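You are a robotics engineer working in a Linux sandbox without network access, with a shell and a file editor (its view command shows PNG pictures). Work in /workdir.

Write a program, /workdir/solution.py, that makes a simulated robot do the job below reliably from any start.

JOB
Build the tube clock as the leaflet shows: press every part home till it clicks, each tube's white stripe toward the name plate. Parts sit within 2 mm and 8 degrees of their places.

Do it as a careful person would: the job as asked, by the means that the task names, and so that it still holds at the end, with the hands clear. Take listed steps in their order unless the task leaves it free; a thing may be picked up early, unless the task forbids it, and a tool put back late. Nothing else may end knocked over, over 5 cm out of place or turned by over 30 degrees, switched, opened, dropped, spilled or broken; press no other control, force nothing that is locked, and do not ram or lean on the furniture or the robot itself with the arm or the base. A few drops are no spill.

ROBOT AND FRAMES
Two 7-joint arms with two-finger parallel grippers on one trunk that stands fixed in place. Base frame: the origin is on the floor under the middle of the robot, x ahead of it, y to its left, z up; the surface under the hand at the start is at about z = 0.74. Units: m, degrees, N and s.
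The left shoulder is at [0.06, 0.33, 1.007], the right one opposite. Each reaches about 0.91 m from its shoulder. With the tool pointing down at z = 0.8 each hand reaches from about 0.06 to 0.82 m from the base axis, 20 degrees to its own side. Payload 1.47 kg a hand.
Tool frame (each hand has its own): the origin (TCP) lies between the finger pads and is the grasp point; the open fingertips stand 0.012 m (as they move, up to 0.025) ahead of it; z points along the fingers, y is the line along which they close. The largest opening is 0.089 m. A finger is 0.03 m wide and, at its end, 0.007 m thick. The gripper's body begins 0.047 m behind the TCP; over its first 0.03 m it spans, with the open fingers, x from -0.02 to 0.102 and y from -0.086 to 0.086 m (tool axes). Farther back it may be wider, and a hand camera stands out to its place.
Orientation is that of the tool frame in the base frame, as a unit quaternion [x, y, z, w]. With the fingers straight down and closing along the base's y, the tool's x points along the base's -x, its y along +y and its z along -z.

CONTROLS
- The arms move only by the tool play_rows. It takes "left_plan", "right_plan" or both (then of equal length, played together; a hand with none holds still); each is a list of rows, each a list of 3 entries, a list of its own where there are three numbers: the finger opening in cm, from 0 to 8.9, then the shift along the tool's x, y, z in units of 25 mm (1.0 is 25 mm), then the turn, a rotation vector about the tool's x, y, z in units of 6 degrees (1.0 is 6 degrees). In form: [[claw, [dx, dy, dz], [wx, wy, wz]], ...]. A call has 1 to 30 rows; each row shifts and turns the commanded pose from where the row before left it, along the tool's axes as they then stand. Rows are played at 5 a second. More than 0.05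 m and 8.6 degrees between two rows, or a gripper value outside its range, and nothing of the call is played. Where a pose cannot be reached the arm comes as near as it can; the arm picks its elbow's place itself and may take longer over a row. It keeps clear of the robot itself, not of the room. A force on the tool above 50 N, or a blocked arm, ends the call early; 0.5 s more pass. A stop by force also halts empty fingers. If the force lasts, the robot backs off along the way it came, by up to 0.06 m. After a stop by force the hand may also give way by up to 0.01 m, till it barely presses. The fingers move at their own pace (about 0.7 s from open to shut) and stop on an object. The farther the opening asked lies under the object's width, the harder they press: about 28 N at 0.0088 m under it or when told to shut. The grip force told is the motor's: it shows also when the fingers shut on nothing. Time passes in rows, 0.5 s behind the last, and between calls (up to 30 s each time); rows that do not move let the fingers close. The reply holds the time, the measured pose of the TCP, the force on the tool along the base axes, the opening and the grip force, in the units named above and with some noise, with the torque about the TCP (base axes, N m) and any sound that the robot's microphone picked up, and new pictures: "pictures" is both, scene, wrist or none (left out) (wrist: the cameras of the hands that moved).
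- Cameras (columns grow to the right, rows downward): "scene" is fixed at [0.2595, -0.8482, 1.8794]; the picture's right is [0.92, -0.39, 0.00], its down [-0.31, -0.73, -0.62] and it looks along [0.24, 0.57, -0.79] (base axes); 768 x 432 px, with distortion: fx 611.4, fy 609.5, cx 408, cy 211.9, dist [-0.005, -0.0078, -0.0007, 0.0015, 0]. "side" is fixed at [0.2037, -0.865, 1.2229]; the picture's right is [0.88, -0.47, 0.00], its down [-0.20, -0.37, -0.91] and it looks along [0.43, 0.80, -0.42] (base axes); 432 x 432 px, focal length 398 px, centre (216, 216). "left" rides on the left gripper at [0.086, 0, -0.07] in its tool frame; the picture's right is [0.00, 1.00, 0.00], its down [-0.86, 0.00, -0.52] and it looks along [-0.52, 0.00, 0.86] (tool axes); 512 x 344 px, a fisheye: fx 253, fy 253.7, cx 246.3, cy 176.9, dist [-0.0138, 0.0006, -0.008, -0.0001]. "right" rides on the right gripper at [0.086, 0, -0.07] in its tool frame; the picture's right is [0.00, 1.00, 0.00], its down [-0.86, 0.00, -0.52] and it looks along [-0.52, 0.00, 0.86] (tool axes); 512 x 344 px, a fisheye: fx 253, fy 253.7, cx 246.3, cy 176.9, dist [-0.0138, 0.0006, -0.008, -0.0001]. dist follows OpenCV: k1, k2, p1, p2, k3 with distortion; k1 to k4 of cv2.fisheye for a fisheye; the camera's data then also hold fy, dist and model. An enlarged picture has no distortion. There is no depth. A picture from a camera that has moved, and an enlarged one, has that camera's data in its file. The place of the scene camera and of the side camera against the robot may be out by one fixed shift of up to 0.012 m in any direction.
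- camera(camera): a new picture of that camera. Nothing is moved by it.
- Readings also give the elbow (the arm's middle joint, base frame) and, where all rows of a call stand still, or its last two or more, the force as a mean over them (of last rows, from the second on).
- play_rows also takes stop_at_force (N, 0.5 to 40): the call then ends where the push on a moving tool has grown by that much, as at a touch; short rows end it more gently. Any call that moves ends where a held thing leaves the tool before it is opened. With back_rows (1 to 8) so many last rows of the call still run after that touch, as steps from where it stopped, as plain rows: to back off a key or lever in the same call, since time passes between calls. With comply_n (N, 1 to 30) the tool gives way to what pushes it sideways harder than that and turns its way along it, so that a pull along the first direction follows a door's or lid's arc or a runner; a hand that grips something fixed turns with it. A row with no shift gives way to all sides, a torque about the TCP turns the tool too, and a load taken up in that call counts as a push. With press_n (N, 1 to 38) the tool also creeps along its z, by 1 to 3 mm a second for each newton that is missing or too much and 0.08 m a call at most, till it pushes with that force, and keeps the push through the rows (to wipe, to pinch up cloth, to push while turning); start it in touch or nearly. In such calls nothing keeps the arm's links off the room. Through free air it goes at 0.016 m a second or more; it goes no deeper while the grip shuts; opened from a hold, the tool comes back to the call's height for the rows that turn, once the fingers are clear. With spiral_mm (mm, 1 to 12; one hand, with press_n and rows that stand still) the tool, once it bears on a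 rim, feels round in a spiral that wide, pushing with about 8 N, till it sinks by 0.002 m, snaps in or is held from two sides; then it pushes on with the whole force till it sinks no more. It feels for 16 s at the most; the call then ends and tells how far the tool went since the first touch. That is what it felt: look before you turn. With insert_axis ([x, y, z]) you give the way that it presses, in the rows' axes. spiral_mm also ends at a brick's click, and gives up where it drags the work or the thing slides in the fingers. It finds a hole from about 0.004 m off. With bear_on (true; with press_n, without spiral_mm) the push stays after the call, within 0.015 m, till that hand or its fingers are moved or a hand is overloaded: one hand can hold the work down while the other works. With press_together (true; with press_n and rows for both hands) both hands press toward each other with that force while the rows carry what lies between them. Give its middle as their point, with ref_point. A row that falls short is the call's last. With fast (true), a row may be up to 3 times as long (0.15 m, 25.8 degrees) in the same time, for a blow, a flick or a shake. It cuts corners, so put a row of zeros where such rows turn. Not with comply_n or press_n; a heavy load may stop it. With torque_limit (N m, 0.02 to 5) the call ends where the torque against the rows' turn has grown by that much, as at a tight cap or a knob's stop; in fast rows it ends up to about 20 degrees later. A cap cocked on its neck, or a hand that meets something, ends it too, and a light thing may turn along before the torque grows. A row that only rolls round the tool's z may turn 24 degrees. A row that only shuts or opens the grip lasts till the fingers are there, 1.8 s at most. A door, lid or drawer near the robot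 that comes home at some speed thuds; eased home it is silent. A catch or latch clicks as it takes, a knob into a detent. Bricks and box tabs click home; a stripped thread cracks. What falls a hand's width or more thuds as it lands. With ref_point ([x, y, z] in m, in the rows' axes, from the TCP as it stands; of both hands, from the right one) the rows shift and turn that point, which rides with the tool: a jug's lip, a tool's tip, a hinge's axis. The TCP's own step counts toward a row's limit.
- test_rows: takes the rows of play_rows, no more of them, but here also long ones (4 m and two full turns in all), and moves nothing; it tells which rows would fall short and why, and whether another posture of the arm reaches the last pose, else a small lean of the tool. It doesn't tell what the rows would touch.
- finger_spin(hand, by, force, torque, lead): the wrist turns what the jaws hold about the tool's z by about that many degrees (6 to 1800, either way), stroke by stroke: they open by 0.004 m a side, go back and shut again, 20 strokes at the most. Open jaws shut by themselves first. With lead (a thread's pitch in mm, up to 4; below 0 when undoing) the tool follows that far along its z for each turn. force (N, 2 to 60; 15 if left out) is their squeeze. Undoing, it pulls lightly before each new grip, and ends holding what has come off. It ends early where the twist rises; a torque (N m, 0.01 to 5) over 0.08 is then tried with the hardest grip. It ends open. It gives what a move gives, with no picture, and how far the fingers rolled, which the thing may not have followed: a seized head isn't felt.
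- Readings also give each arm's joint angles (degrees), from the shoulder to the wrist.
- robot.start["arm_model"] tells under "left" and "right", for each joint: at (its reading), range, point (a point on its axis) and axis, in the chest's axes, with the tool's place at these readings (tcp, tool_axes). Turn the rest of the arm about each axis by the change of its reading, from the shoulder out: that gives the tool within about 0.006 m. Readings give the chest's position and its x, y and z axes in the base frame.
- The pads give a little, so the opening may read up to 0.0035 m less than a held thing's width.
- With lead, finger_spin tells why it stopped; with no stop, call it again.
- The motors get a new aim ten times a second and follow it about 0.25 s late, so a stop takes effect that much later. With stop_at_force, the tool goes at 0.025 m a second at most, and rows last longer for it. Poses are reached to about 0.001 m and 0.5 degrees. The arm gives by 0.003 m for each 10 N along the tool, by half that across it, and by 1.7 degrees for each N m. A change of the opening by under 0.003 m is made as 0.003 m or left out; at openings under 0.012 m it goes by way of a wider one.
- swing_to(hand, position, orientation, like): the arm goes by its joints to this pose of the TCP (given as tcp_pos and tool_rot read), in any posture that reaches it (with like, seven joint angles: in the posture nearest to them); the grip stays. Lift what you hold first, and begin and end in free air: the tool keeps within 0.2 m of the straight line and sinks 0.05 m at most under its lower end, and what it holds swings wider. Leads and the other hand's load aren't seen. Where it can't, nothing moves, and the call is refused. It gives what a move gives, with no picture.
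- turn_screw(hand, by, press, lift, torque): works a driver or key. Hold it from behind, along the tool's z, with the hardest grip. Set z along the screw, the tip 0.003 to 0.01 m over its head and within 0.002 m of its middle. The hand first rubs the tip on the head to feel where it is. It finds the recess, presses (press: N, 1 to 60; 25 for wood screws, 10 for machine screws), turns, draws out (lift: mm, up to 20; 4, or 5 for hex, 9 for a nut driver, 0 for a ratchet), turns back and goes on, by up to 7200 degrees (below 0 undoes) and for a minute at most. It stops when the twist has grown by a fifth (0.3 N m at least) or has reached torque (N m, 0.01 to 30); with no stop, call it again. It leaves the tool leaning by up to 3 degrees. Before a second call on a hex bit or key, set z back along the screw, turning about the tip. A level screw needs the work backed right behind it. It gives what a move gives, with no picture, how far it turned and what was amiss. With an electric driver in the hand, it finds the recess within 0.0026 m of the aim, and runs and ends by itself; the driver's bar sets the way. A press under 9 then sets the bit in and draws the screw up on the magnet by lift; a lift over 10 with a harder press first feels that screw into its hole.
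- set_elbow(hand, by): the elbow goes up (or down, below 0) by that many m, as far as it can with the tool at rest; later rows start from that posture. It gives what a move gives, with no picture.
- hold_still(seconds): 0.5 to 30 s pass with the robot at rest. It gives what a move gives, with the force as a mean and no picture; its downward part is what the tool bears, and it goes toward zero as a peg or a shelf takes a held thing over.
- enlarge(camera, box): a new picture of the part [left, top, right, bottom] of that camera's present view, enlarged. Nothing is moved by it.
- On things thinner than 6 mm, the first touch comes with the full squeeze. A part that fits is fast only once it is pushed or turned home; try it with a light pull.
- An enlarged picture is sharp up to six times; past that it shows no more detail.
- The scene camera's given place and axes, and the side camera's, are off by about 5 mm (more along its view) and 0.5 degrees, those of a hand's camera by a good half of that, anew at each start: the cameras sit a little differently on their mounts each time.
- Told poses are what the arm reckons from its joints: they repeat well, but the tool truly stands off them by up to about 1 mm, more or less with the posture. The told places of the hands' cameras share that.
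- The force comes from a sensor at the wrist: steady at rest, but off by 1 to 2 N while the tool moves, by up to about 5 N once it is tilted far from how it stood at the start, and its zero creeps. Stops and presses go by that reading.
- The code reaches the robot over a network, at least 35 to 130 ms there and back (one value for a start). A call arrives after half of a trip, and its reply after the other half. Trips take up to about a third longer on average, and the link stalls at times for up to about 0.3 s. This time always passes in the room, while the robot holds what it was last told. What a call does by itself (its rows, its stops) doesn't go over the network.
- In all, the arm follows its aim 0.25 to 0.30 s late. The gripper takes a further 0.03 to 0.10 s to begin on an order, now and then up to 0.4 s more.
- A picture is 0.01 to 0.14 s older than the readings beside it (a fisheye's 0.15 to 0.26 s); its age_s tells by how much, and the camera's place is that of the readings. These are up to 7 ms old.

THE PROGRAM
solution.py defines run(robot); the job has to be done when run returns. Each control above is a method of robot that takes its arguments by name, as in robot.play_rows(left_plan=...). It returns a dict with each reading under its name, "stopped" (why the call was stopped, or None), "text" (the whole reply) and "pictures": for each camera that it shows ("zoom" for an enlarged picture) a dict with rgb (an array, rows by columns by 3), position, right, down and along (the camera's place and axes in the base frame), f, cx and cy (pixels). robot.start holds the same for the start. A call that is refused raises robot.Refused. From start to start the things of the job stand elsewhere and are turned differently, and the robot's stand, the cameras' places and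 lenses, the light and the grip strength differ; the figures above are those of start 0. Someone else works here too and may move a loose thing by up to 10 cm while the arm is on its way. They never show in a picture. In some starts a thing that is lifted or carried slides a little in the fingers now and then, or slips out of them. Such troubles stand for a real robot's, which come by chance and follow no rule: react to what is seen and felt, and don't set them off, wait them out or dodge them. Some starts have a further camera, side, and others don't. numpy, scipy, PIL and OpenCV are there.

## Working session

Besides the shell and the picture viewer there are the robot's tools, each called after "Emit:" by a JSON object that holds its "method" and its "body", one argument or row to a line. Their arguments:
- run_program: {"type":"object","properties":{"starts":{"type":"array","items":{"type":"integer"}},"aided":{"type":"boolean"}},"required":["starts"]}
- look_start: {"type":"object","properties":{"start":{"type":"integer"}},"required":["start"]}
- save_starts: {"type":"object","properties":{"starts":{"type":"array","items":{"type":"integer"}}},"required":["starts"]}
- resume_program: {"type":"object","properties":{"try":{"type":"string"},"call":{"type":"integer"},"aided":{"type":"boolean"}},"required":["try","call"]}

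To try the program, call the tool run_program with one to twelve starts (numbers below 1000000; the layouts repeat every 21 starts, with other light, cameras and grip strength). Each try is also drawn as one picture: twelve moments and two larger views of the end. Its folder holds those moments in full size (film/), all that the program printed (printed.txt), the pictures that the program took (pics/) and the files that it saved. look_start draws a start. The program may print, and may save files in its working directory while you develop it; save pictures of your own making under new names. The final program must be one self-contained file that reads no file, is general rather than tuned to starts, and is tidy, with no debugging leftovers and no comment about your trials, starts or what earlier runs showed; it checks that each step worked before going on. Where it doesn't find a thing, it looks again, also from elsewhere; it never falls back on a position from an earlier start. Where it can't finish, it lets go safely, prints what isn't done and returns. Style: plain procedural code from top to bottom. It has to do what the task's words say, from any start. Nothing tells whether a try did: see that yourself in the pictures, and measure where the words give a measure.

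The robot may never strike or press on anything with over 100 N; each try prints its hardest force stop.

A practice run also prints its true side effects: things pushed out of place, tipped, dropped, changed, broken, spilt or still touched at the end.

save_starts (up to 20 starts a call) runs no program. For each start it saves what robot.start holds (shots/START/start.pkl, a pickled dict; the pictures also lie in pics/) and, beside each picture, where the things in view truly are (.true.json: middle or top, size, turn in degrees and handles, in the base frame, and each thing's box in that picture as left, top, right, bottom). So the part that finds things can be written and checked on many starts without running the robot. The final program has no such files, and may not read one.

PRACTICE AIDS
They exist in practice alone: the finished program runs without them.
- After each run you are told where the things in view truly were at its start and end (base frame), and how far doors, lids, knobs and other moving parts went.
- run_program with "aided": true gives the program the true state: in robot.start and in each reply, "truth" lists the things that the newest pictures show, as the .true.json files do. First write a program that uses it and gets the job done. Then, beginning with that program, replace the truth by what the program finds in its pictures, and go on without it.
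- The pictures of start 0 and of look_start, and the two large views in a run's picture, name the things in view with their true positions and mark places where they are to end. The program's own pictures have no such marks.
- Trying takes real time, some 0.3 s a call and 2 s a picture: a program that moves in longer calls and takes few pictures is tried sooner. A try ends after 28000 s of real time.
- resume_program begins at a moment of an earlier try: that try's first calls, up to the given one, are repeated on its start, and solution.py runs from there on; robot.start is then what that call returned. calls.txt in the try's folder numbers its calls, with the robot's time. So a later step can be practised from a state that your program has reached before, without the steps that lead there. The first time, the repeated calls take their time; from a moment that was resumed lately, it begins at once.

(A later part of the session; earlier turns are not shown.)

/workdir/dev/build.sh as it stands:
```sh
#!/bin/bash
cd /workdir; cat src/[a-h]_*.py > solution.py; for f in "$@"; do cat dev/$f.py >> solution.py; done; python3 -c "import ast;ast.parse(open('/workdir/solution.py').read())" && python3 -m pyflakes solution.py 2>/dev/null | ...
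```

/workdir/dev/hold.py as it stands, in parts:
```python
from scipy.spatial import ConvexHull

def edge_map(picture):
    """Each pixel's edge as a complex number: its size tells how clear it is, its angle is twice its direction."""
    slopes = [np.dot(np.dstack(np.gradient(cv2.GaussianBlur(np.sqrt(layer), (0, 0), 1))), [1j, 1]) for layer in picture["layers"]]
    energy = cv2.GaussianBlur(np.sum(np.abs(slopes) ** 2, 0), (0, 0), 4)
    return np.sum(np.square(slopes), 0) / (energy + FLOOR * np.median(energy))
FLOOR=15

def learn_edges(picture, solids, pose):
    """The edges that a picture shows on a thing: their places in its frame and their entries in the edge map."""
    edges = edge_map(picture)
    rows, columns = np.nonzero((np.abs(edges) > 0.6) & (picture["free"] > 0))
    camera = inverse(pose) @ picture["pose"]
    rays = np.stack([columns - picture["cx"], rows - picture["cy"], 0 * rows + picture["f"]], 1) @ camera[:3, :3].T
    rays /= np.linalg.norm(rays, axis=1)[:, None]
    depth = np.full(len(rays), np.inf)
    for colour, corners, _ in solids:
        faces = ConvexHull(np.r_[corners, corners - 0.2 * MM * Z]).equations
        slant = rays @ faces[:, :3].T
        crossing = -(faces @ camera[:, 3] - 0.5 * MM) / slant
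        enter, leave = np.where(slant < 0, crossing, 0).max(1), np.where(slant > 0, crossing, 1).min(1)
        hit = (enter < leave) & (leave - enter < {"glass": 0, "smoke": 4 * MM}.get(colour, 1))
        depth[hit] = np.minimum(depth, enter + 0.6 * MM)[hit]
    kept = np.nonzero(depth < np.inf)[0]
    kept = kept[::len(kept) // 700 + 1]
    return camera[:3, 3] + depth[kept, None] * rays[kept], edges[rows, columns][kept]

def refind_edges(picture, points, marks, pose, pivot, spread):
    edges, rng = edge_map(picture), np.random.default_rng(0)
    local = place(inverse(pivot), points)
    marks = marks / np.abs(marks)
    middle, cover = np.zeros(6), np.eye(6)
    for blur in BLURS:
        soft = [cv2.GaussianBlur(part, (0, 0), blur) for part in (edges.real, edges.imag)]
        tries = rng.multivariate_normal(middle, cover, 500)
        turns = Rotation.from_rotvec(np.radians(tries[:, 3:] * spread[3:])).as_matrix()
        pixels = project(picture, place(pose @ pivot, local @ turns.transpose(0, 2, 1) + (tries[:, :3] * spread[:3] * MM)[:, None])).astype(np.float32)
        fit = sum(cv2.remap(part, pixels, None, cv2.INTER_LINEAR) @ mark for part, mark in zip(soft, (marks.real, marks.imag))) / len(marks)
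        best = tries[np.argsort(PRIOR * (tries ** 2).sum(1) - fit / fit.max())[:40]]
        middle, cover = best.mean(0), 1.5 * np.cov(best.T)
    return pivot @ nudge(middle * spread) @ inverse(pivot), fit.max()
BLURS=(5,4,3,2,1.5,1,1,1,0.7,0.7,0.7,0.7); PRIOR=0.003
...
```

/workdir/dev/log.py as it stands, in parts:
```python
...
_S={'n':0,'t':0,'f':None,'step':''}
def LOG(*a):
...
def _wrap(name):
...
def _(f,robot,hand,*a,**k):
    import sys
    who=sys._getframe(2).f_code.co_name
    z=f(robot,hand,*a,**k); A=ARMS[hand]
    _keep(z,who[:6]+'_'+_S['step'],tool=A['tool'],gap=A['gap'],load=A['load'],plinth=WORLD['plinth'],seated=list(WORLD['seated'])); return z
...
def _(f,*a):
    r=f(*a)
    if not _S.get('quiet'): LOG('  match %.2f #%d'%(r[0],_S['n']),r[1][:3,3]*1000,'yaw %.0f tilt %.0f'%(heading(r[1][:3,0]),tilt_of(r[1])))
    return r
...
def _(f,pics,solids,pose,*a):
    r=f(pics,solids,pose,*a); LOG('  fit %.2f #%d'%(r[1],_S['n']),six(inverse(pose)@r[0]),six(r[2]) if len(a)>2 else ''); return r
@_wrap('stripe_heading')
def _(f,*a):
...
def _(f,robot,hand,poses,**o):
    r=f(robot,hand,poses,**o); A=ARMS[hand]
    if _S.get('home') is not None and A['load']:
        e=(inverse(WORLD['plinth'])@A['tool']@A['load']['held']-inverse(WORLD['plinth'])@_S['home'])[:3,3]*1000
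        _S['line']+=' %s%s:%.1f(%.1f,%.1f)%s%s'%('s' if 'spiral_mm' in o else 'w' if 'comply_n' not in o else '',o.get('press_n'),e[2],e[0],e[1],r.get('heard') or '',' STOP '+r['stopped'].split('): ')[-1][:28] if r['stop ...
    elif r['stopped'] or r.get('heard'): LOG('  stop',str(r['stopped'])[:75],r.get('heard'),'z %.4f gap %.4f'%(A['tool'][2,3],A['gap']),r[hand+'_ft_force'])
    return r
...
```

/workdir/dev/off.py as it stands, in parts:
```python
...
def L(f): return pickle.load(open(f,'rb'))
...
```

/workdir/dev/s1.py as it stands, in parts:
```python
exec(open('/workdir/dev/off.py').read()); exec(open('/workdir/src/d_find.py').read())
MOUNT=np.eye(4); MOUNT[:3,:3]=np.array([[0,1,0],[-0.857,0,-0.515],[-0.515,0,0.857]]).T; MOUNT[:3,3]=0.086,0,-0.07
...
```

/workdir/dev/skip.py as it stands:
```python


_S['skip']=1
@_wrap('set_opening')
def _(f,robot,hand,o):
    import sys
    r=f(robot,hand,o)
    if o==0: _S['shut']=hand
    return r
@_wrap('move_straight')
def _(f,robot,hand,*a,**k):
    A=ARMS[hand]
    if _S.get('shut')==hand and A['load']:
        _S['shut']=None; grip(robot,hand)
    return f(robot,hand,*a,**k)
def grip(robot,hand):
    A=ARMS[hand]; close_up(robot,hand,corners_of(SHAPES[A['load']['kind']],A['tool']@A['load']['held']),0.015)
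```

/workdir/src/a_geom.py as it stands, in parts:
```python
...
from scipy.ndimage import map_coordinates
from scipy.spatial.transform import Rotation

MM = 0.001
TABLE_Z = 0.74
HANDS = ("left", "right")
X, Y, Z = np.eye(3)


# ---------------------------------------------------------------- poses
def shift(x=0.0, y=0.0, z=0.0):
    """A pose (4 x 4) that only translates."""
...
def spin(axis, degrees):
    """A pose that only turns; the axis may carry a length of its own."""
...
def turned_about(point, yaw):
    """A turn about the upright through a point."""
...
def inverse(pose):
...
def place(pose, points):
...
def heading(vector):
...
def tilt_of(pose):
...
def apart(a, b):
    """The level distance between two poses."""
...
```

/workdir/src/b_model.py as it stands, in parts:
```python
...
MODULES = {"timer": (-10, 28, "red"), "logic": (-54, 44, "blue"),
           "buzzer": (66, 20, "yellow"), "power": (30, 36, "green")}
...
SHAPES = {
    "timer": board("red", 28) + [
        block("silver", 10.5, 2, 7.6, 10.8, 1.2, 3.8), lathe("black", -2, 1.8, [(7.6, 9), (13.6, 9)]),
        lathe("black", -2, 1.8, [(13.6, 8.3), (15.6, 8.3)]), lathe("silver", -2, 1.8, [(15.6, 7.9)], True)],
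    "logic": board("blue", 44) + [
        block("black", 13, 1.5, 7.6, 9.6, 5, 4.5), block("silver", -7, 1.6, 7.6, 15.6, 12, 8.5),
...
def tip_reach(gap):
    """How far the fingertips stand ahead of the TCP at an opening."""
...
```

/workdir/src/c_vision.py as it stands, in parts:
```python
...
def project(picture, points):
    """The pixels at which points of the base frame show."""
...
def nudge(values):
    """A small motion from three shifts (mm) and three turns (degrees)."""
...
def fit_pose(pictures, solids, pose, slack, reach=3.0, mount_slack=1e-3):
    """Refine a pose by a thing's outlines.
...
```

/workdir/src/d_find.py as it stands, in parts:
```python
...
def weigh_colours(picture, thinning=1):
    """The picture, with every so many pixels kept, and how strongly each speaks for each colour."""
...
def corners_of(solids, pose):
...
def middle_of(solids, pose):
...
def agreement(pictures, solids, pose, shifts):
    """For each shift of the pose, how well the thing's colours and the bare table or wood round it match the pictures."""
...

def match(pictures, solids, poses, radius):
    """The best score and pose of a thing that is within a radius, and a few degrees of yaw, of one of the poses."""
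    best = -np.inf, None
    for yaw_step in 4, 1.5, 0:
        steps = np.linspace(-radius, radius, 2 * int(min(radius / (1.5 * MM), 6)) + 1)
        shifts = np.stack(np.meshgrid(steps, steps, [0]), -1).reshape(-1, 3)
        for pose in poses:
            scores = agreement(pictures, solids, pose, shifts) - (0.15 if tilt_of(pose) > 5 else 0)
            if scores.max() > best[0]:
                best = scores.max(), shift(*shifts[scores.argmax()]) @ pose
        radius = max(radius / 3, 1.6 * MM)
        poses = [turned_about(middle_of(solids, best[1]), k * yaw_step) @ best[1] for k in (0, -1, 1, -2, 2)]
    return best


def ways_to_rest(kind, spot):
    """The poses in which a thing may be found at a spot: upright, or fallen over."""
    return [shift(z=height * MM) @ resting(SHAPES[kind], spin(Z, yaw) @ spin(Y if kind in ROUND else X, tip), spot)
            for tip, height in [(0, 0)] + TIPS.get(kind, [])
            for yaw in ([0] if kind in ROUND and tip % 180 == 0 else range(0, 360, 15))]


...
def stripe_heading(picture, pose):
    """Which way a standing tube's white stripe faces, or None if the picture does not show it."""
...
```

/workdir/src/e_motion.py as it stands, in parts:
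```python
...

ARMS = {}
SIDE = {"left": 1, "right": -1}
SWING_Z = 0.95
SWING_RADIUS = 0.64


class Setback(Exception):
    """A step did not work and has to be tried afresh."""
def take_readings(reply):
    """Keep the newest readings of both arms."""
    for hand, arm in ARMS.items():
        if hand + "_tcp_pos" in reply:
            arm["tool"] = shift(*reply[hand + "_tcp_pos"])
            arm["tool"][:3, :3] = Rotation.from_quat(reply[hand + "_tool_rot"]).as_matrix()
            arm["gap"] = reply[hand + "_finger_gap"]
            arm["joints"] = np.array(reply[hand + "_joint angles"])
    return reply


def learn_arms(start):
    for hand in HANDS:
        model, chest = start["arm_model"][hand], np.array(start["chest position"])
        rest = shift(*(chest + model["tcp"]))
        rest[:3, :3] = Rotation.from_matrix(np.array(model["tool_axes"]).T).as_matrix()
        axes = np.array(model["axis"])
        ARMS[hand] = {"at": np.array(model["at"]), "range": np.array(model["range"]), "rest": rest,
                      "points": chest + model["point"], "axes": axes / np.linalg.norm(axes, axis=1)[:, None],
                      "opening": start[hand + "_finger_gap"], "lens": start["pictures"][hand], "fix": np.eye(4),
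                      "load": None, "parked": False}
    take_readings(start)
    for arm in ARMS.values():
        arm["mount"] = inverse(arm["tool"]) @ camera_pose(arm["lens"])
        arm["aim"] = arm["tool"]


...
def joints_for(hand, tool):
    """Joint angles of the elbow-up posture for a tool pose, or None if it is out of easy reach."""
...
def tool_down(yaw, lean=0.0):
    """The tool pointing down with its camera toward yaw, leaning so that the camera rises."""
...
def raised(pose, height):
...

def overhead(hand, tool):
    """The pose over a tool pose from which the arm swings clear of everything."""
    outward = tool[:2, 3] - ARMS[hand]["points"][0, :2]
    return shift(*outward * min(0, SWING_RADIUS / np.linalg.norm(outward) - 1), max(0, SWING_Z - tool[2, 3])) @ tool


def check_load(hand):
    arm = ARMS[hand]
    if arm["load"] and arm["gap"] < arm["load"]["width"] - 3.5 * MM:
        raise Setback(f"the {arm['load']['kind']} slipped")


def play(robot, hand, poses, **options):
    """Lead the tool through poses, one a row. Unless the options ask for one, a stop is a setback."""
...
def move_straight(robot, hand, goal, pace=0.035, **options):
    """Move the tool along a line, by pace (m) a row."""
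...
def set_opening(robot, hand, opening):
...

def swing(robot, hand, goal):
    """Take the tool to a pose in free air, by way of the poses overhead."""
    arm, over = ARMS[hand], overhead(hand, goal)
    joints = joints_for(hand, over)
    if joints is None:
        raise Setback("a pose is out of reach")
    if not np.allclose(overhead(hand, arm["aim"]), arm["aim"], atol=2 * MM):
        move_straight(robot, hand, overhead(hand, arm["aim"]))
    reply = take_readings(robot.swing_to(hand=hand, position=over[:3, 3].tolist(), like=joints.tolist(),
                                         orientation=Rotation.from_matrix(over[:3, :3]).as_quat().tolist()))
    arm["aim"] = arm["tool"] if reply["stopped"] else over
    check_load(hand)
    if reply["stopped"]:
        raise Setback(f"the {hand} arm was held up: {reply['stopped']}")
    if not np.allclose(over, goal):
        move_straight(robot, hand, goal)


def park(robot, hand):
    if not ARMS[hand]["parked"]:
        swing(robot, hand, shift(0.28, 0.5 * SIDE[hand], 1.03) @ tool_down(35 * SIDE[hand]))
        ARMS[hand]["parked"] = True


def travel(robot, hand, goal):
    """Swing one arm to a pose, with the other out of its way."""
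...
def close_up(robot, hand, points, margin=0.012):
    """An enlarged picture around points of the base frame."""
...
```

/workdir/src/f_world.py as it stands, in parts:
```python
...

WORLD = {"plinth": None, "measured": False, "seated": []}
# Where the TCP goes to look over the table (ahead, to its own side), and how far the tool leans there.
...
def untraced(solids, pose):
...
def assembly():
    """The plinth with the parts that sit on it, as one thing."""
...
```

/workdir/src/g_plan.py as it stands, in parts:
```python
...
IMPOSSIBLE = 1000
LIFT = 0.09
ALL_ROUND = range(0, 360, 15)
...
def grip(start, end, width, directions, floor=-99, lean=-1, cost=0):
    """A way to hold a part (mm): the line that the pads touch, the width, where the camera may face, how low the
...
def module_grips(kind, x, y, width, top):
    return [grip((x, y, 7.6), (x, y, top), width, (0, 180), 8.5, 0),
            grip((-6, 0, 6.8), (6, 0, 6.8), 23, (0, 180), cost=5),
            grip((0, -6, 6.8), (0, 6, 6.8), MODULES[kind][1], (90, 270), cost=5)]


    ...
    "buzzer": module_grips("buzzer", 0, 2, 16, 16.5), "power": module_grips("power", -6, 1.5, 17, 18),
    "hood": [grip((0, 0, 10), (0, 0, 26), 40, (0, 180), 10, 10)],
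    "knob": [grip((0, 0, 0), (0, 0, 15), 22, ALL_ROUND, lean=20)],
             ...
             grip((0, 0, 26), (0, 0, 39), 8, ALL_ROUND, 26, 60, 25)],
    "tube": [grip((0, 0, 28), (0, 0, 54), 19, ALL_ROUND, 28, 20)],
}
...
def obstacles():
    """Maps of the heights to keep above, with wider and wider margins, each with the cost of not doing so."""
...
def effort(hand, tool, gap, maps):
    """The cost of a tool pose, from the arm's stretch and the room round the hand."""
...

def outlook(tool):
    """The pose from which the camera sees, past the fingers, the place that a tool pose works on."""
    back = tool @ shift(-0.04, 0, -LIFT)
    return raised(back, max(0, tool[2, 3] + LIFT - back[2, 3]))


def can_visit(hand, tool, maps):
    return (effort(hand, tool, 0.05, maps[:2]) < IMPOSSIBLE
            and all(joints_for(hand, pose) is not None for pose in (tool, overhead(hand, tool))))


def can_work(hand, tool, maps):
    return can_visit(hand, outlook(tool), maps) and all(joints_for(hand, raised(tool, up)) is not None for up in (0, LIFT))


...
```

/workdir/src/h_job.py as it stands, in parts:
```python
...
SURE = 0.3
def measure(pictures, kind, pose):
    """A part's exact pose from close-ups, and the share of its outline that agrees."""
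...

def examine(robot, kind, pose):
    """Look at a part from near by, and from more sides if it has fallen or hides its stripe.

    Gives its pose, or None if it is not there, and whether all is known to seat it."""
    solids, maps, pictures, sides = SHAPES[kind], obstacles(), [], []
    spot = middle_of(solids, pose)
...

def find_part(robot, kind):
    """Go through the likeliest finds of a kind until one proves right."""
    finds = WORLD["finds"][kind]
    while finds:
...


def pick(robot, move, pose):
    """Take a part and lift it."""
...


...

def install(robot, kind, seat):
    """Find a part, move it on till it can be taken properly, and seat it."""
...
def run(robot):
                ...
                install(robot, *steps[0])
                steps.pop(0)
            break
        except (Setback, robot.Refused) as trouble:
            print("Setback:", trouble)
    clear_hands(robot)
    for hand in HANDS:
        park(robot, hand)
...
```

View /workdir/v/a.png

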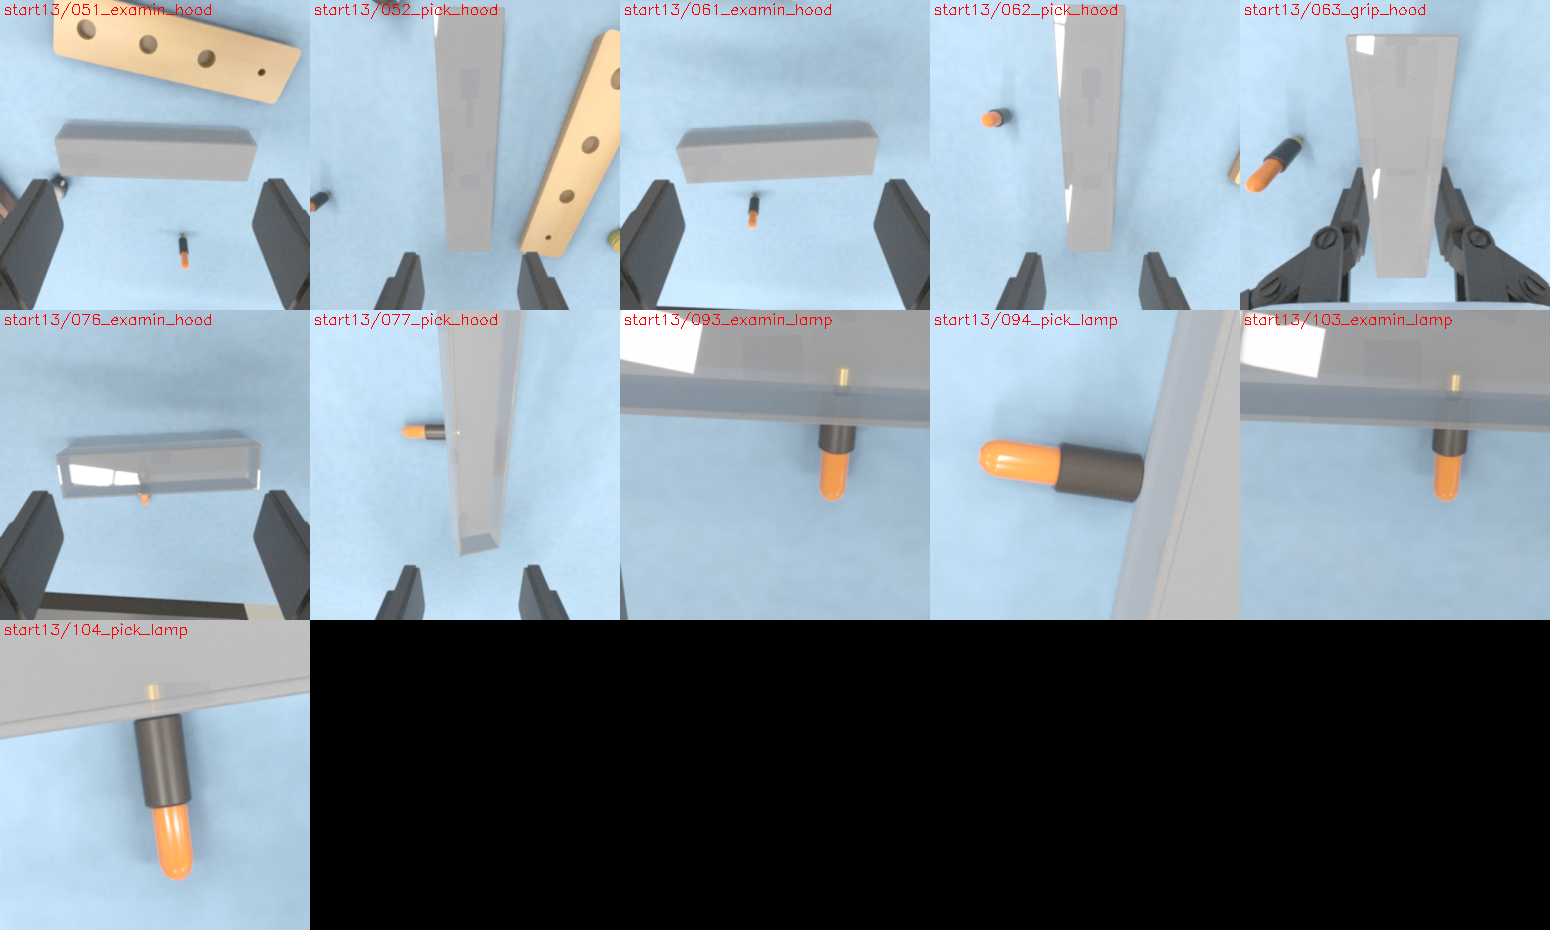

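```bash
cd /workdir; cp -r src /tmp/src_v20; python3 - <<'E'
import re
def sub(f,a,b):
    s=open('src/'+f).read(); assert s.count(a)==1,(f,a,s.count(a)); open('src/'+f,'w').write(s.replace(a,b))
def between(f,a,b,new):
    s=open('src/'+f).read(); i=s.index(a); j=s.index(b,i) if b else len(s); open('src/'+f,'w').write(s[:i]+new+s[j:])
sub('a_geom.py','from scipy.spatial.transform','from scipy.spatial import ConvexHull\nfrom scipy.spatial.transform')
sub('a_geom.py','X, Y, Z = np.eye(3)\n','X, Y, Z = np.eye(3)\nRANDOM = np.random.default_rng(0)\n')
open('src/c_vision.py','a').write('''def edge_map(picture):
    """Each pixel's edge as a complex number: its size tells how clear it is, its angle is twice its direction."""
    slopes = [np.dstack(np.gradient(cv2.GaussianBlur(np.sqrt(layer), (0, 0), 1))) @ [1j, 1] for layer in picture["layers"]]
    energy = cv2.GaussianBlur(np.sum(np.abs(slopes) ** 2, 0), (0, 0), 4)
    return np.sum(np.square(slopes), 0) / (energy + 15 * np.median(energy) + 1e-6)


def learn_marks(picture, solids, pose):
    """The edges that an enlarged picture shows on a thing: their places in its frame and their directions."""
    edges, camera = edge_map(picture), inverse(pose) @ picture["pose"]
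    rows, columns = np.nonzero((np.abs(edges) > 0.6) & (picture["free"] > 0))
    rays = np.stack([columns - picture["cx"], rows - picture["cy"], 0 * rows + picture["f"]], 1) @ camera[:3, :3].T
    rays /= np.linalg.norm(rays, axis=1)[:, None]
    depth = np.full(len(rays), np.inf)
    for colour, corners, _ in solids:
        faces = ConvexHull(np.r_[corners, corners - 0.2 * MM * Z]).equations
        slant = rays @ faces[:, :3].T
        crossing = (0.5 * MM - faces @ camera[:, 3]) / slant
        enter, leave = np.where(slant < 0, crossing, 0).max(1), np.where(slant > 0, crossing, 1).min(1)
        # What shows through glass is not part of the thing, and of the smoked hood only the rim is.
        hit = (enter < leave) & (leave - enter < {"glass": 0, "smoke": 4 * MM}.get(colour, 1))
        depth[hit] = np.minimum(depth, enter + 0.6 * MM)[hit]
    kept = np.nonzero(depth < np.inf)[0]
    kept = kept[::len(kept) // 700 + 1]
    return camera[:3, 3] + depth[kept, None] * rays[kept], np.angle(edges[rows[kept], columns[kept]])


def follow_marks(picture, points, angles, frame, spread):
    """How marks have moved in a frame, as for nudge; spread tells what to expect. Also gives how clear they are."""
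    edges, middle, scatter = edge_map(picture), np.zeros(6), np.diag(np.square(spread))
    for blur in 5, 4, 3, 2, 1.5, 1, 1, 1, 0.7, 0.7, 0.7, 0.7:
        tries = RANDOM.multivariate_normal(middle, scatter, 500)
        turns = Rotation.from_rotvec(np.radians(tries[:, 3:])).as_matrix()
        moved = points @ turns.transpose(0, 2, 1) + tries[:, None, :3] * MM
        pixels = project(picture, place(frame, moved)).astype(np.float32)
        scores = sum(cv2.remap(cv2.GaussianBlur(part, (0, 0), blur), pixels, None, cv2.INTER_LINEAR) @ wave / len(wave)
                     for part, wave in ((edges.real, np.cos(angles)), (edges.imag, np.sin(angles))))
        best = tries[np.argsort(0.003 * abs(scores.max()) * np.square(tries / spread).sum(1) - scores)[:40]]
        middle, scatter = best.mean(0), 1.5 * np.cov(best.T)
    return middle, scores.max()


''')
between('d_find.py','def match(','def ways_to_rest','''def rank(pictures, solids, poses, radius):
    """Each pose shifted, within a radius, to where it matches the pictures best; with its score, the best first."""
    steps = np.linspace(-radius, radius, 2 * int(min(radius / (1.5 * MM), 6)) + 1)
    shifts = np.stack(np.meshgrid(steps, steps, [0]), -1).reshape(-1, 3)
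    found = []
    for pose in poses:
        scores = agreement(pictures, solids, pose, shifts) - (0.15 if tilt_of(pose) > 5 else 0)
        found.append((scores.max(), shift(*shifts[scores.argmax()]) @ pose))
    return sorted(found, key=lambda entry: -entry[0])


def match(pictures, solids, poses, radius):
    """The best score and pose of a thing that is within a radius, and a few degrees of yaw, of one of the poses."""
    score, pose = rank(pictures, solids, poses, radius)[0]
    for yaw_step in 4, 1.5:
        radius = max(radius / 3, 1.6 * MM)
        poses = [turned_about(middle_of(solids, pose), k * yaw_step) @ pose for k in (0, -1, 1, -2, 2)]
        score, pose = rank(pictures, solids, poses, radius)[0]
    return score, pose


''')
sub('e_motion.py','''    """Keep the newest readings of both arms."""
''','''    """Keep the newest readings of both arms, and any sound."""
    HEARD.append(str(reply.get("heard")))
''')
sub('e_motion.py','ARMS = {}\n','ARMS = {}\nHEARD = []\n')
between('e_motion.py','def overhead(','def check_load','''def drawn_in(hand, tool, radius):
    """A tool pose moved level toward the shoulder till the wrist is within a radius of it."""
    outward = (place(tool, -0.22 * Z) - ARMS[hand]["points"][0])[:2]
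    return shift(*outward * min(0, radius / np.linalg.norm(outward) - 1)) @ tool


def overhead(hand, tool):
    """The pose over a tool pose from which the arm swings clear of everything."""
    return drawn_in(hand, raised(tool, max(0, SWING_Z - tool[2, 3])), SWING_RADIUS)


''')
between('e_motion.py','def swing(','def park','''def swing_joints(robot, hand, goal):
    arm, joints = ARMS[hand], joints_for(hand, goal)
    if joints is None:
        raise Setback("a pose is out of reach")
    reply = take_readings(robot.swing_to(hand=hand, position=goal[:3, 3].tolist(), like=joints.tolist(),
                                         orientation=Rotation.from_matrix(goal[:3, :3]).as_quat().tolist()))
    arm["aim"] = arm["tool"] if reply["stopped"] else goal
    check_load(hand)
    if reply["stopped"]:
        raise Setback(f"the {hand} arm was held up: {reply['stopped']}")


def swing(robot, hand, goal):
    """Take the tool to a pose in free air by way of the poses overhead, and of an easy one if there is no direct way."""
    arm, over = ARMS[hand], overhead(hand, goal)
    if not np.allclose(overhead(hand, arm["aim"]), arm["aim"], atol=2 * MM):
        move_straight(robot, hand, overhead(hand, arm["aim"]))
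    try:
        swing_joints(robot, hand, over)
    except robot.Refused:
        between = shift(*(arm["aim"] + over)[:2, 3] / 2, SWING_Z + 0.05) @ tool_down(0)
        swing_joints(robot, hand, overhead(hand, between))
        swing_joints(robot, hand, over)
    if not np.allclose(over, goal):
        move_straight(robot, hand, goal)


''')
sub('g_plan.py','(0, 180), 8.5, 0)','(0, 180), 8.5, 10)')
sub('g_plan.py','grip((0, 0, 10), (0, 0, 26), 40, (0, 180), 10, 10)','grip((0, 0, 4), (0, 0, 26), 40, (0, 180), 4, 10)')
sub('g_plan.py','''    "tube": [grip((0, 0, 28), (0, 0, 54), 19, ALL_ROUND, 28, 20)],''','''    # The glass has twelve facets, and sits best in the fingers when held across two of them.
    "tube": [grip((0, 0, 28), (0, 0, 54), 18.5, range(15, 360, 30), 28, 20)],''')
between('g_plan.py','def outlook(','def can_visit','''def outlook(hand, tool):
    """The pose from which the camera sees, past the fingers, the place that a tool pose works on."""
    back = tool @ shift(-0.04, 0, -LIFT)
    return drawn_in(hand, raised(back, max(0, tool[2, 3] + LIFT - back[2, 3])), 0.69)


''')
sub('g_plan.py','''    return can_visit(hand, outlook(tool), maps) and all(''','''    return can_visit(hand, outlook(hand, tool), maps) and all(''')
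sub('g_plan.py','''        for hand in HANDS:
            taking = cost + effort(hand, pose @ grasp, width + 0.012, maps) if cost < least else IMPOSSIBLE
''','''        for hand in HANDS if cost < least else []:
            # After setbacks chance has a say, so that the same way is not tried over and over.
            taking = cost + effort(hand, pose @ grasp, width + 0.012, maps) + 6 * WORLD["setbacks"] * RANDOM.random()
''')
sub('f_world.py','"seated": []}','"seated": [], "setbacks": 0}')
between('h_job.py','def examine(','def find_part','''def identify(pictures, kind, spot):
    """Try the ways in which a part may rest near a spot against close-ups. Gives the best one's score and exact pose."""
    weighed, found = [weigh_colours(picture, 2) for picture in pictures], []
    for _, rough in rank(weighed, SHAPES[kind], ways_to_rest(kind, spot), 0.015)[:8]:
        score, rough = match(weighed, SHAPES[kind], [rough], 0.0046)
        found.append((score, *measure(pictures, kind, rough)))
    return max(found, key=lambda entry: entry[0] + entry[2])[:2]


def examine(robot, kind, pose):
    """Look at a part from near by, and from more sides if it has fallen or hides its stripe.

    Gives its pose, or None if it is not there, and whether all is known to seat it."""
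    solids, maps, pictures = SHAPES[kind], obstacles(), []
    spot = middle_of(solids, pose)
    hand = min(HANDS, key=lambda hand: np.linalg.norm(spot - ARMS[hand]["points"][0]))
    outward = heading(spot - ARMS[hand]["points"][0])
    first = heading(-pose[:3, 1]) if kind == "tube" else outward
    looks = [(first + turn, 0) for turn in (0, 120, -120, 60, -60, 180, 90, -90, 30, -30, 150, -150)]
    for side, lean in looks + [(outward, 30), (outward, 50)]:
        tool = shift(*spot[:2], TABLE_Z + 0.01) @ tool_down(side, lean) @ shift(0.045, 0, -0.12)
        if lean and pictures or not can_visit(hand, tool, maps):
            continue
        travel(robot, hand, tool)
        if ARMS[hand]["opening"] < 0.04:
            set_opening(robot, hand, 0.05)
        pictures = pictures[-1:] + [close_up(robot, hand, corners_of(solids, pose), 0.025)]
        score, pose = identify(pictures, kind, spot)
        if score < SURE:
            return None, False
        if kind == "tube" and tilt_of(pose) < 5:
            stripe = stripe_heading(pictures[-1], measure(pictures[-1:], kind, pose)[0])
            if stripe is not None:
                return shift(*pose[:3, 3]) @ spin(Z, stripe + 90), True
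        elif tilt_of(pose) < 5 or len(pictures) > 1:
            break
    return pose if pictures else None, kind != "tube"


''')
between('h_job.py','def pick(','def install','''def look_in_hand(robot, hand):
    arm = ARMS[hand]
    return close_up(robot, hand, corners_of(SHAPES[arm["load"]["kind"]], arm["tool"] @ arm["load"]["taken"]), 0.015)


def pick(robot, move, pose):
    """Take a part, note how it looks in the fingers, and lift it."""
    hand, kind, grasp, width = (move[key] for key in ("hand", "kind", "grasp", "width"))
    arm, solids = ARMS[hand], SHAPES[kind]
    travel(robot, hand, outlook(hand, pose @ grasp))
    set_opening(robot, hand, width + 0.012)
    picture = close_up(robot, hand, corners_of(solids, pose))
    score, rough = match([weigh_colours(picture, 2)], solids, [pose], 0.004)
    if score < SURE:
        raise Setback(f"the {kind} has moved")
    pose, _ = measure([picture], kind, shift(*middle_of(solids, rough) - middle_of(solids, pose)) @ pose)
    goal = pose @ grasp
    move_straight(robot, hand, raised(goal, LIFT))
    move_straight(robot, hand, raised(goal, 0.04))
    move_straight(robot, hand, goal, 0.01, stop_at_force=4)
    if arm["tool"][2, 3] > goal[2, 3] + 2.5 * MM:
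        raise Setback(f"the fingers met something at the {kind}")
    set_opening(robot, hand, 0)
    if abs(arm["gap"] - width + 0.5 * MM) > 3 * MM:
        raise Setback(f"the fingers did not get the {kind}")
    x, _, z = (inverse(arm["tool"]) @ goal)[:3, 3]
    held = shift(x, 0, z) @ inverse(grasp)
    pinch = shift(*place(arm["tool"], (tip_reach(width) - 0.006) * Z)) @ spin(Z, heading(arm["tool"][:3, 1]) + 90)
    arm["load"] = load = dict(move, held=held, taken=held, origin=pose, pinch=inverse(arm["tool"]) @ pinch)
    picture = look_in_hand(robot, hand)
    points, load["angles"] = learn_marks(picture, solids, arm["tool"] @ held)
    load["marks"] = place(inverse(load["pinch"]) @ held, points)
    if apart(pose, rank([weigh_colours(picture, 2)], solids, [pose], 0.018)[0][1]) > 5 * MM or len(points) < 30:
        arm["load"] = None
        raise Setback(f"the {kind} is not in the fingers as planned")
    if 10 < tilt_of(pose) < 70:
        move_straight(robot, hand, shift(*0.025 * pose[:3, 2]) @ arm["aim"], 0.005)
    move_straight(robot, hand, raised(arm["aim"], goal[2, 3] + LIFT - arm["aim"][2, 3]), 0.02)


def check_hold(robot, hand):
    """See how far the part has slid, tipped or twisted in the fingers since it was taken."""
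    arm = ARMS[hand]
    load = arm["load"]
    spread = np.array([0.7, 0.3, 4, 0.3, 4, 8 if load["kind"] in ("timer", "buzzer") else 0.3])
    picture = look_in_hand(robot, hand)
    slide, clearness = follow_marks(picture, load["marks"], load["angles"], arm["tool"] @ load["pinch"], spread)
    slide[np.abs(slide) < [2.5 if load["kind"] == "hood" else 1, 1, 0.8, 2, 1.8, 1.5]] = 0
    if clearness > 0.2:
        load["held"] = load["pinch"] @ nudge(slide) @ inverse(load["pinch"]) @ load["taken"]


def release(robot, hand):
    """Open the fingers a little and draw them up."""
    arm = ARMS[hand]
    arm["load"] = None
    if arm["opening"] == 0:
        set_opening(robot, hand, arm["gap"] + 0.007)
    move_straight(robot, hand, raised(arm["aim"], LIFT), 0.02)


def set_down(robot, hand, target):
    """Put the part in the hand on the table."""
    load = ARMS[hand]["load"]
    travel(robot, hand, raised(target @ inverse(load["held"]), LIFT))
    move_straight(robot, hand, raised(target @ inverse(load["held"]), 0.035), stop_at_force=4)
    check_hold(robot, hand)
    move_straight(robot, hand, raised(target @ inverse(load["held"]), 0.01), 0.005, stop_at_force=4)
    move_straight(robot, hand, raised(target @ inverse(load["held"]), -0.003), 0.002, stop_at_force=3)
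    release(robot, hand)


def locate_plinth(robot, hand, seat):
    """Measure the plinth afresh around a seat, past the part in the hand."""
    arm, plinth = ARMS[hand], WORLD["plinth"]
    picture = close_up(robot, hand, place(plinth @ seat, [[x, y, 0] for x in (-0.06, 0.06) for y in (-0.06, 0.06)]), 0)
    solids = assembly() + untraced(SHAPES[arm["load"]["kind"]], inverse(plinth) @ arm["tool"] @ arm["load"]["held"])
    plinth, share, _ = fit_pose([picture], solids, plinth, [2, 2, 0, 0, 0, 1], 3)
    if share < 0.6:
        rough = match([weigh_colours(picture, 2)], assembly(), [WORLD["plinth"]], 0.015)[1]
        second = fit_pose([picture], solids, rough, [3, 3, 0, 0, 0, 2], 4)
        plinth, share = max((plinth, share), second[:2], key=lambda fit: fit[1])
    if share < 0.4:
        raise Setback("the plinth is not where it was")
    WORLD["plinth"] = plinth


def wiggle(tool, centre, radius, yaw):
    """Poses that lead a held part round a small level circle while they rock it about its upright axis."""
    angles = np.arange(1, 13) * np.pi / 4
    return [shift(reach * np.cos(angle), reach * np.sin(angle)) @ turned_about(centre, yaw * np.sin(angle * 4 / 3)) @ tool
            for angle, reach in zip(angles, radius * np.r_[0.6, np.ones(9), 0.6, 0])]


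def push_in(robot, hand, home):
    """Push the held part into its seat, feeling for it if need be, and hard only once it sinks. Tells if it clicked."""
    arm = ARMS[hand]
    held, kind = arm["load"]["held"], arm["load"]["kind"]
    down = {"insert_axis": (-arm["tool"][2, :3]).tolist()} if tilt_of(arm["tool"]) < 177 else {}
    HEARD.clear()

    def clicked():
        return any("snap" in sound for sound in HEARD)

    def entered():
        return clicked() or (arm["tool"] @ held)[2, 3] < home[2, 3] + 3.2 * MM

    def push(force, poses=None):
        yielding = {} if poses else {"comply_n": 2}
        play(robot, hand, poses or [arm["aim"]] * 6, press_n=force, bear_on=True, **down, **yielding)

    push(8)
    # The pin strips of a module need a firm push right from the rim.
    force = 16 if kind in MODULES else 9
    if kind in MODULES and not entered():
        push(force)
    for radius in 0.8 * MM, 1.5 * MM:
        if not entered():
            push(force, wiggle(arm["aim"], home[:3, 3], radius, 3 if kind == "tube" else 0.6))
        if kind == "tube" and radius < MM:
            straight = arm["aim"]
            for yaws in [[yaw] for yaw in range(3, 22, 3)] + [[14, 7, 0]] + [[-yaw] for yaw in range(3, 22, 3)] + [[-14, -7, 0]]:
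                if not entered():
                    level = raised(straight, arm["aim"][2, 3] - straight[2, 3])
                    push(8, [turned_about(home[:3, 3], yaw) @ level for yaw in yaws + yaws[-1:]])
    for force in 20, 26, 32:
        if entered() and not clicked():
            push(force)
    play(robot, hand, [arm["aim"]] * 8, press_n=2, comply_n=1, **down)
    return clicked()


def press_home(robot, hand, target):
    """Bring the part in the hand to its seat and press it in till it clicks."""
    arm = ARMS[hand]
    load, seat = arm["load"], inverse(WORLD["plinth"]) @ target
    view = outlook(hand, shift(*0.02 * WORLD["plinth"][:3, 1]) @ target @ inverse(load["held"]))
    travel(robot, hand, view)
    for _ in range(3):
        locate_plinth(robot, hand, seat)
        home = WORLD["plinth"] @ seat
        move_straight(robot, hand, raised(home @ inverse(load["held"]), LIFT))
        move_straight(robot, hand, raised(home @ inverse(load["held"]), 0.04))
        check_hold(robot, hand)
        move_straight(robot, hand, raised(home @ inverse(load["held"]), 0.025), 0.008, stop_at_force=5)
        move_straight(robot, hand, raised(home @ inverse(load["held"]), 0.015 if load["kind"] == "knob" else 0.01), 0.005, stop_at_force=5)
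        if push_in(robot, hand, home):
            return release(robot, hand)
        move_straight(robot, hand, raised(arm["aim"], 0.015), 0.005)
        move_straight(robot, hand, raised(arm["aim"], LIFT - 0.02))
        move_straight(robot, hand, view)
    raise Setback(f"the {load['kind']} did not click in")


''')
sub('h_job.py','''                steps.pop(0)
''','''                steps.pop(0)
                WORLD["setbacks"] = 0
''')
sub('h_job.py','''            print("Setback:", trouble)
''','''            print("Setback:", trouble)
            WORLD["setbacks"] += 1
''')
E
cat dev/p1.py; grep -n "who=" dev/log.py
```

```text
exec(open('/workdir/dev/s1.py').read().split("if __name__")[0])
for f in ('e_motion','f_world','g_plan','h_job'): exec(open(f'/workdir/src/{f}.py').read())
def dry(d,verbose=True):
    st=L(d+'/start.pkl'); learn_arms(st); V=views(d); T=L(d+'/truth.pkl')
    WORLD.update(plinth=tpose([t for t in T if 'plinth' in t['name']][0]),seated=[],finds={})
    map_heights(V)
    parts=[]
    for t in T:
        k=KIND[t['name']]
        if k=='plinth': continue
        P=tpose(t)
        if t['tilt']>10: P=[p for s,p in search(V,k,SHAPES[k],WORK_AREA,7) if tilt_of(p)>10 and np.hypot(*(middle_of(SHAPES[k],p)[:2]-t['centre'][:2]))<0.02][0]; print(middle_of(SHAPES[k],P),t["centre"],tilt_of(P))
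        elif k in('knob','lamp'): P=shift(*P[:3,3])
        parts.append((k,P))
        if k in LIKELY: note_part(k,P)
    im=np.clip((obstacles()[0][1]-TABLE_Z)*1000,0,1e9); im=(np.sqrt(im)*25).clip(0,255).astype(np.uint8)[::-1,::-1]
    out=d[-7:]+':'
    for kind,seat in STEPS:
        i=[k for k,_ in parts].index(kind); P=parts.pop(i)[1]; forget_part(kind,P); t0=time.time(); out+=' '+kind
        for n in range(4):
            try: m=plan_move(kind,P,WORLD['plinth']@seat,True)
            except Setback as e: out+=' FAIL'; break
            out+='[%s %.0f w%.0f%s]'%(m['hand'][0],180-tilt_of(P@m['grasp']),m['width']*1000,'' if m['pressing'] else ' >%.2f,%.2f'%tuple(m['target'][:2,3]))
            if m['pressing']: break
            P=m['target']
        if time.time()-t0>3: out+='%.0fs'%(time.time()-t0)
        WORLD['seated'].append((kind,seat))
    print(out,flush=True); return np.dstack([im]*3)
if __name__=='__main__':
    ims=[dry(d) for d in sys.argv[2:]]; sheet(ims,2,sys.argv[1])
23:    who=sys._getframe(2).f_code.co_name
```

```bash
cd /workdir; cat > dev/ed.py <<'E'
def sub(f,a,b):
    f=f if '/' in f else '/workdir/src/'+f
    s=open(f).read(); assert s.count(a)==1,(f,a,s.count(a)); open(f,'w').write(s.replace(a,b))
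def between(f,a,b,new):
    f=f if '/' in f else '/workdir/src/'+f
    s=open(f).read(); i=s.index(a); j=s.index(b,i) if b else len(s); open(f,'w').write(s[:i]+new+s[j:])
E
python3 - <<'E'
exec(open('/workdir/dev/ed.py').read())
between('e_motion.py','def drawn_in(','def check_load','''def drawn_in(hand, tool, point, radius):
    """A tool pose moved level toward the shoulder till a point of its frame is within a radius of it."""
    outward = (place(tool, point) - ARMS[hand]["points"][0])[:2]
    return shift(*outward * min(0, radius / np.linalg.norm(outward) - 1)) @ tool


def overhead(hand, tool):
    """The pose over a tool pose from which the arm swings clear of everything."""
    return drawn_in(hand, raised(tool, max(0, SWING_Z - tool[2, 3])), np.zeros(3), SWING_RADIUS)


''')
sub('e_motion.py','SWING_RADIUS = 0.64\n','SWING_RADIUS = 0.64\nWRIST = -0.22 * Z\n')
sub('g_plan.py','back[2, 3])), 0.69)','back[2, 3])), WRIST, 0.69)')
sub('g_plan.py','place(tool, -0.22 * Z)','place(tool, WRIST)')
sub('dev/log.py',"    who=sys._getframe(2).f_code.co_name\n","    who=sys._getframe(2).f_code.co_name\n    if who=='look_in_hand': who={'pick':'grip'}.get(sys._getframe(3).f_code.co_name,'check_')\n")
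sub('dev/log.py',"    if not _S.get('quiet'): LOG('  match","    import sys\n    if not _S.get('quiet'): LOG('  match")
open('dev/log.py','a').write('''@_wrap('identify')
def _(f,pics,kind,spot):
    _S['quiet']=1
    try: r=f(pics,kind,spot)
    finally: _S['quiet']=0
    LOG('  ident %.2f #%d'%(r[0],_S['n']),r[1][:3,3]*1000,'yaw %.0f tilt %.0f'%(heading(r[1][:3,0]),tilt_of(r[1]))); return r
@_wrap('follow_marks')
def _(f,*a):
    r=f(*a); LOG('  SLIDE' if (np.abs(r[0])>[1,1,1.5,2,1.8,1.5]).any() else '  hold',_S['step'],'#%d %.2f'%(_S['n'],r[1]),np.round(r[0],1)); return r
@_wrap('clear_hands')
def _(f,robot):
    try: return f(robot)
    except Exception as e: LOG('!!!!! in clear_hands',repr(e)); raise
@_wrap('survey')
def _(f,robot,k):
    try: return f(robot,k)
    except Exception as e: LOG('!!!!! in survey',repr(e)); raise
''')
sub('dev/log.py',"r=f(pics,solids,pose,*a); LOG('  fit","r=f(pics,solids,pose,*a)\n    if not _S.get('quiet'): LOG('  fit")
sub('dev/log.py',"if len(a)>2 else ''); return r","if len(a)>2 else '')\n    return r")
sub('dev/log.py',"'%.1f(%.1f,%.1f)" if 0 else " %s%s:%.1f(%.1f,%.1f)%s%s'%('s' if 'spiral_mm' in o else 'w' if 'comply_n' not in o else ''"," %s%s:%.1f(%.1f,%.1f)%s%s'%('' if 'comply_n' in o else 'w' if len(poses)>5 else 'y'")
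open('dev/skip.py','w').write("\n\n_S['skip']=1\n")
E
cat > dev/h4.py <<'E'
exec(open('/workdir/dev/off.py').read())
for f in ('d_find','e_motion','f_world','g_plan','h_job'): exec(open(f'/workdir/src/{f}.py').read())
def lay(z): z['layers']=cv2.split(cv2.GaussianBlur(z['rgb'].astype(np.float32),(0,0),0.8)); return z
import collections
R=collections.defaultdict(list)
for f in sorted(glob.glob('runs/020_start*/*_grip_*.pkl')):
    z=lay(L(f)); l=z['load']; P=l['origin']; k=l['kind']
    s,p=rank([weigh_colours(z,2)],SHAPES[k],[P],0.018)[0]; n=len(learn_marks(z,SHAPES[k],z['tool']@l['held'])[0])
    R[k].append((s,apart(p,P)*1000,n))
    if apart(p,P)>0.004: print(f,s,(p-P)[:2,3]*1000)
for k,v in R.items(): v=np.array(v); print(k,len(v),v.min(0),np.median(v,0),v.max(0))
E
python3 dev/h4.py; ls -d runs/010* runs/006*; cat dev/s1.py | head -20
```

```text
runs/020_start1/080_grip_hood.pkl 1.5204220625028444 [-3.  3.]
runs/020_start10/060_grip_lamp.pkl -0.40037181988174897 [18. -6.]
runs/020_start12/090_grip_hood.pkl 1.2918693019401655 [-6.  3.]
runs/020_start12/105_grip_hood.pkl 1.3978344806988643 [-3.  3.]
runs/020_start18/052_grip_lamp.pkl -0.42866541556631793 [18. 15.]
runs/020_start18/080_grip_lamp.pkl -0.5486942440253821 [-18.  18.]
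runs/020_start4/074_grip_lamp.pkl -0.3827403865941693 [ 15. -18.]
runs/020_start4/079_grip_lamp.pkl -0.3970403447562328 [-18.  -9.]
timer 15 [  0.31   0.   633.  ] [  0.47   0.   669.  ] [  0.99   0.   700.  ]
logic 15 [  0.5   0.  602. ] [  0.66   0.   654.  ] [  0.89   0.   697.  ]
buzzer 23 [ -0.08   0.   617.  ] [  0.57   0.   656.  ] [  0.67   3.   690.  ]
power 13 [  0.02   0.   631.  ] [  0.4   0.  664. ] [  0.82   0.   698.  ]
hood 15 [  1.27   0.   361.  ] [  1.46   0.   559.  ] [  1.56   6.71 677.  ]
knob 22 [  0.18   0.   564.  ] [  1.04   0.   639.  ] [  1.36   3.   693.  ]
lamp 20 [ -0.55   0.   483.  ] [ -0.06   0.   623.5 ] [  0.79  25.46 697.  ]
tube 93 [  0.32   0.   564.  ] [  0.65   0.   639.  ] [  1.06   3.   699.  ]
runs/006_start15
runs/006_start18
runs/006_start39
runs/010_start22
runs/010_start27
runs/010_start31
runs/010_start33
runs/010_start34
runs/010_start35
runs/010_start36
runs/010_start39
runs/010_start40
exec(open('/workdir/dev/off.py').read()); exec(open('/workdir/src/d_find.py').read())
MOUNT=np.eye(4); MOUNT[:3,:3]=np.array([[0,1,0],[-0.857,0,-0.515],[-0.515,0,0.857]]).T; MOUNT[:3,3]=0.086,0,-0.07
def views(d):
    out=[]
    for f in sorted(glob.glob(d+'/sv_*.pkl')):
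        z=prep(L(f)); tool=z['pose']@inverse(MOUNT)
        free=draw_solids(z,hand_solids(0.0887)[:7],tool,z['free'].shape)==0
        v,u=np.indices(free.shape); free&=np.hypot(u-z['cx'],v-z['cy'])<1.0*z['f']
        z['free']=cv2.erode(free.astype(np.uint8),np.ones((15,15),np.uint8),borderValue=0)
        out.append(weigh_colours(z))
    return out
if __name__=='__main__':
  V=views('runs/010_start36'); z=V[3]; print([table_colour(v) for v in V])
  ims=[z['rgb'][...,::-1]*(0.4+0.6*z['free'][...,None])]+[np.dstack([(z['evidence'][LAYER[c]]+2)*72]*3) for c in ('table','wood','black','brass','orange','smoke','beige','blue')]
  sheet([i.astype(np.uint8) for i in ims],3,'a')
```

```bash
cd /workdir; python3 - <<'E'
exec(open('/workdir/dev/ed.py').read())
between('h_job.py','    picture = look_in_hand(robot, hand)\n    points','    if 10 < tilt_of(pose) < 70','''    points, load["angles"] = learn_marks(look_in_hand(robot, hand), solids, arm["tool"] @ held)
    load["marks"] = place(inverse(load["pinch"]) @ held, points)
    if len(points) < 30:
        arm["load"] = None
        raise Setback(f"the {kind} does not show in the fingers")
''')
E
(python3 dev/p1.py a runs/010_start22 runs/010_start27 runs/010_start31 runs/010_start33 > /tmp/p1.txt 2>&1 &  python3 dev/p1.py b runs/010_start34 runs/010_start35 runs/010_start36 runs/010_start39 runs/010_start40 > /tmp/p2.txt 2>&1; wait); cat /tmp/p1.txt /tmp/p2.txt | sed 's/ w[0-9]*//g'; dev/build.sh log skip
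```

```text
start22: timer[l 15 >0.56,0.28][l 0] logic[l 0] buzzer[r 10] power[l 0] hood[r 0] knob[l 0] knob[l 0] lamp[l 0] lamp[l 10] tube[l 0] tube[l 0] tube[l 0] tube[r 0] tube[r 0] tube[l 5]
start27: timer[l 0] logic[l 0] buzzer[l 0] power[l 0 >0.53,0.48][l 0] hood[r 0] knob[l 10] knob[r 20] lamp[l 5] lamp[l 0] tube[l 20] tube[l 0] tube[l 0] tube[l 0] tube[r 10] tube[r 5]
start31: timer[l 0] logic[l 5] buzzer[l 0] power[l 0] hood[r 0] knob[l 35 >0.49,0.09][l 5] knob[r 0] lamp[l 5] lamp[r 5] tube[l 0] tube[l 0] tube[l 0] tube[r 0] tube[r 0] tube[r 5]
start33: timer[l 0] logic[r 10] buzzer[l 0] power[r 0] hood[r 0] knob[r 0] knob[l 10] lamp[l 0] lamp[r 0] tube[l 35 >0.65,0.42][l 0] tube[l 0] tube[l 20] tube[r 0] tube[l 0] tube[r 5]
start34: timer[l 0] logic[l 0] buzzer[l 0] power[l 0] hood[r 0] knob[r 5] knob[l 0] lamp[l 5] lamp[r 5] tube[l 0] tube[l 0] tube[l 0] tube[r 20 >0.60,0.07][l 0] tube[l 0] tube[r 5]
start35: timer[l 15 >0.43,0.13][r 0] logic[l 0] buzzer[l 0] power[l 0] hood[r 0] knob[l 0] knob[r 0] lamp[l 0] lamp[r 25] tube[l 0] tube[l 0] tube[l 0] tube[r 0] tube[r 0] tube[l 5]
[0.69 0.22 0.75] [0.686, 0.222, 0.745] 90.0
start36: timer[l 0] logic[r 5] buzzer[l 0] power[l 0] hood[r 0] knob[r 20] knob[r 5] lamp[l 0 >0.51,0.06][l 55] lamp[r 5] tube[l 0] tube[l 0] tube[l 0] tube[r 20] tube[r 0] tube[r 5]
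[ 0.67 -0.41  0.76] [0.67, -0.414, 0.764] 45.0
start39: timer[l 0] logic[l 0] buzzer[l 0] power[r 0] hood[r 0] knob[l 5] knob[r 5] lamp[l 15] lamp[r 0] tube[l 0] tube[r 0] tube[l 0] tube[r 0] tube[l 10] tube[r 5]
start40: timer[l 0] logic[l 0] buzzer[l 0] power[r 0] hood[r 30 >0.57,-0.39][r 0] knob[r 0] knob[r 10] lamp[l 15] lamp[r 5] tube[l 15] tube[r 0] tube[l 0] tube[r 0] tube[r 0] tube[r 45 >0.57,-0.37][r 5]
1327 solution.py
```

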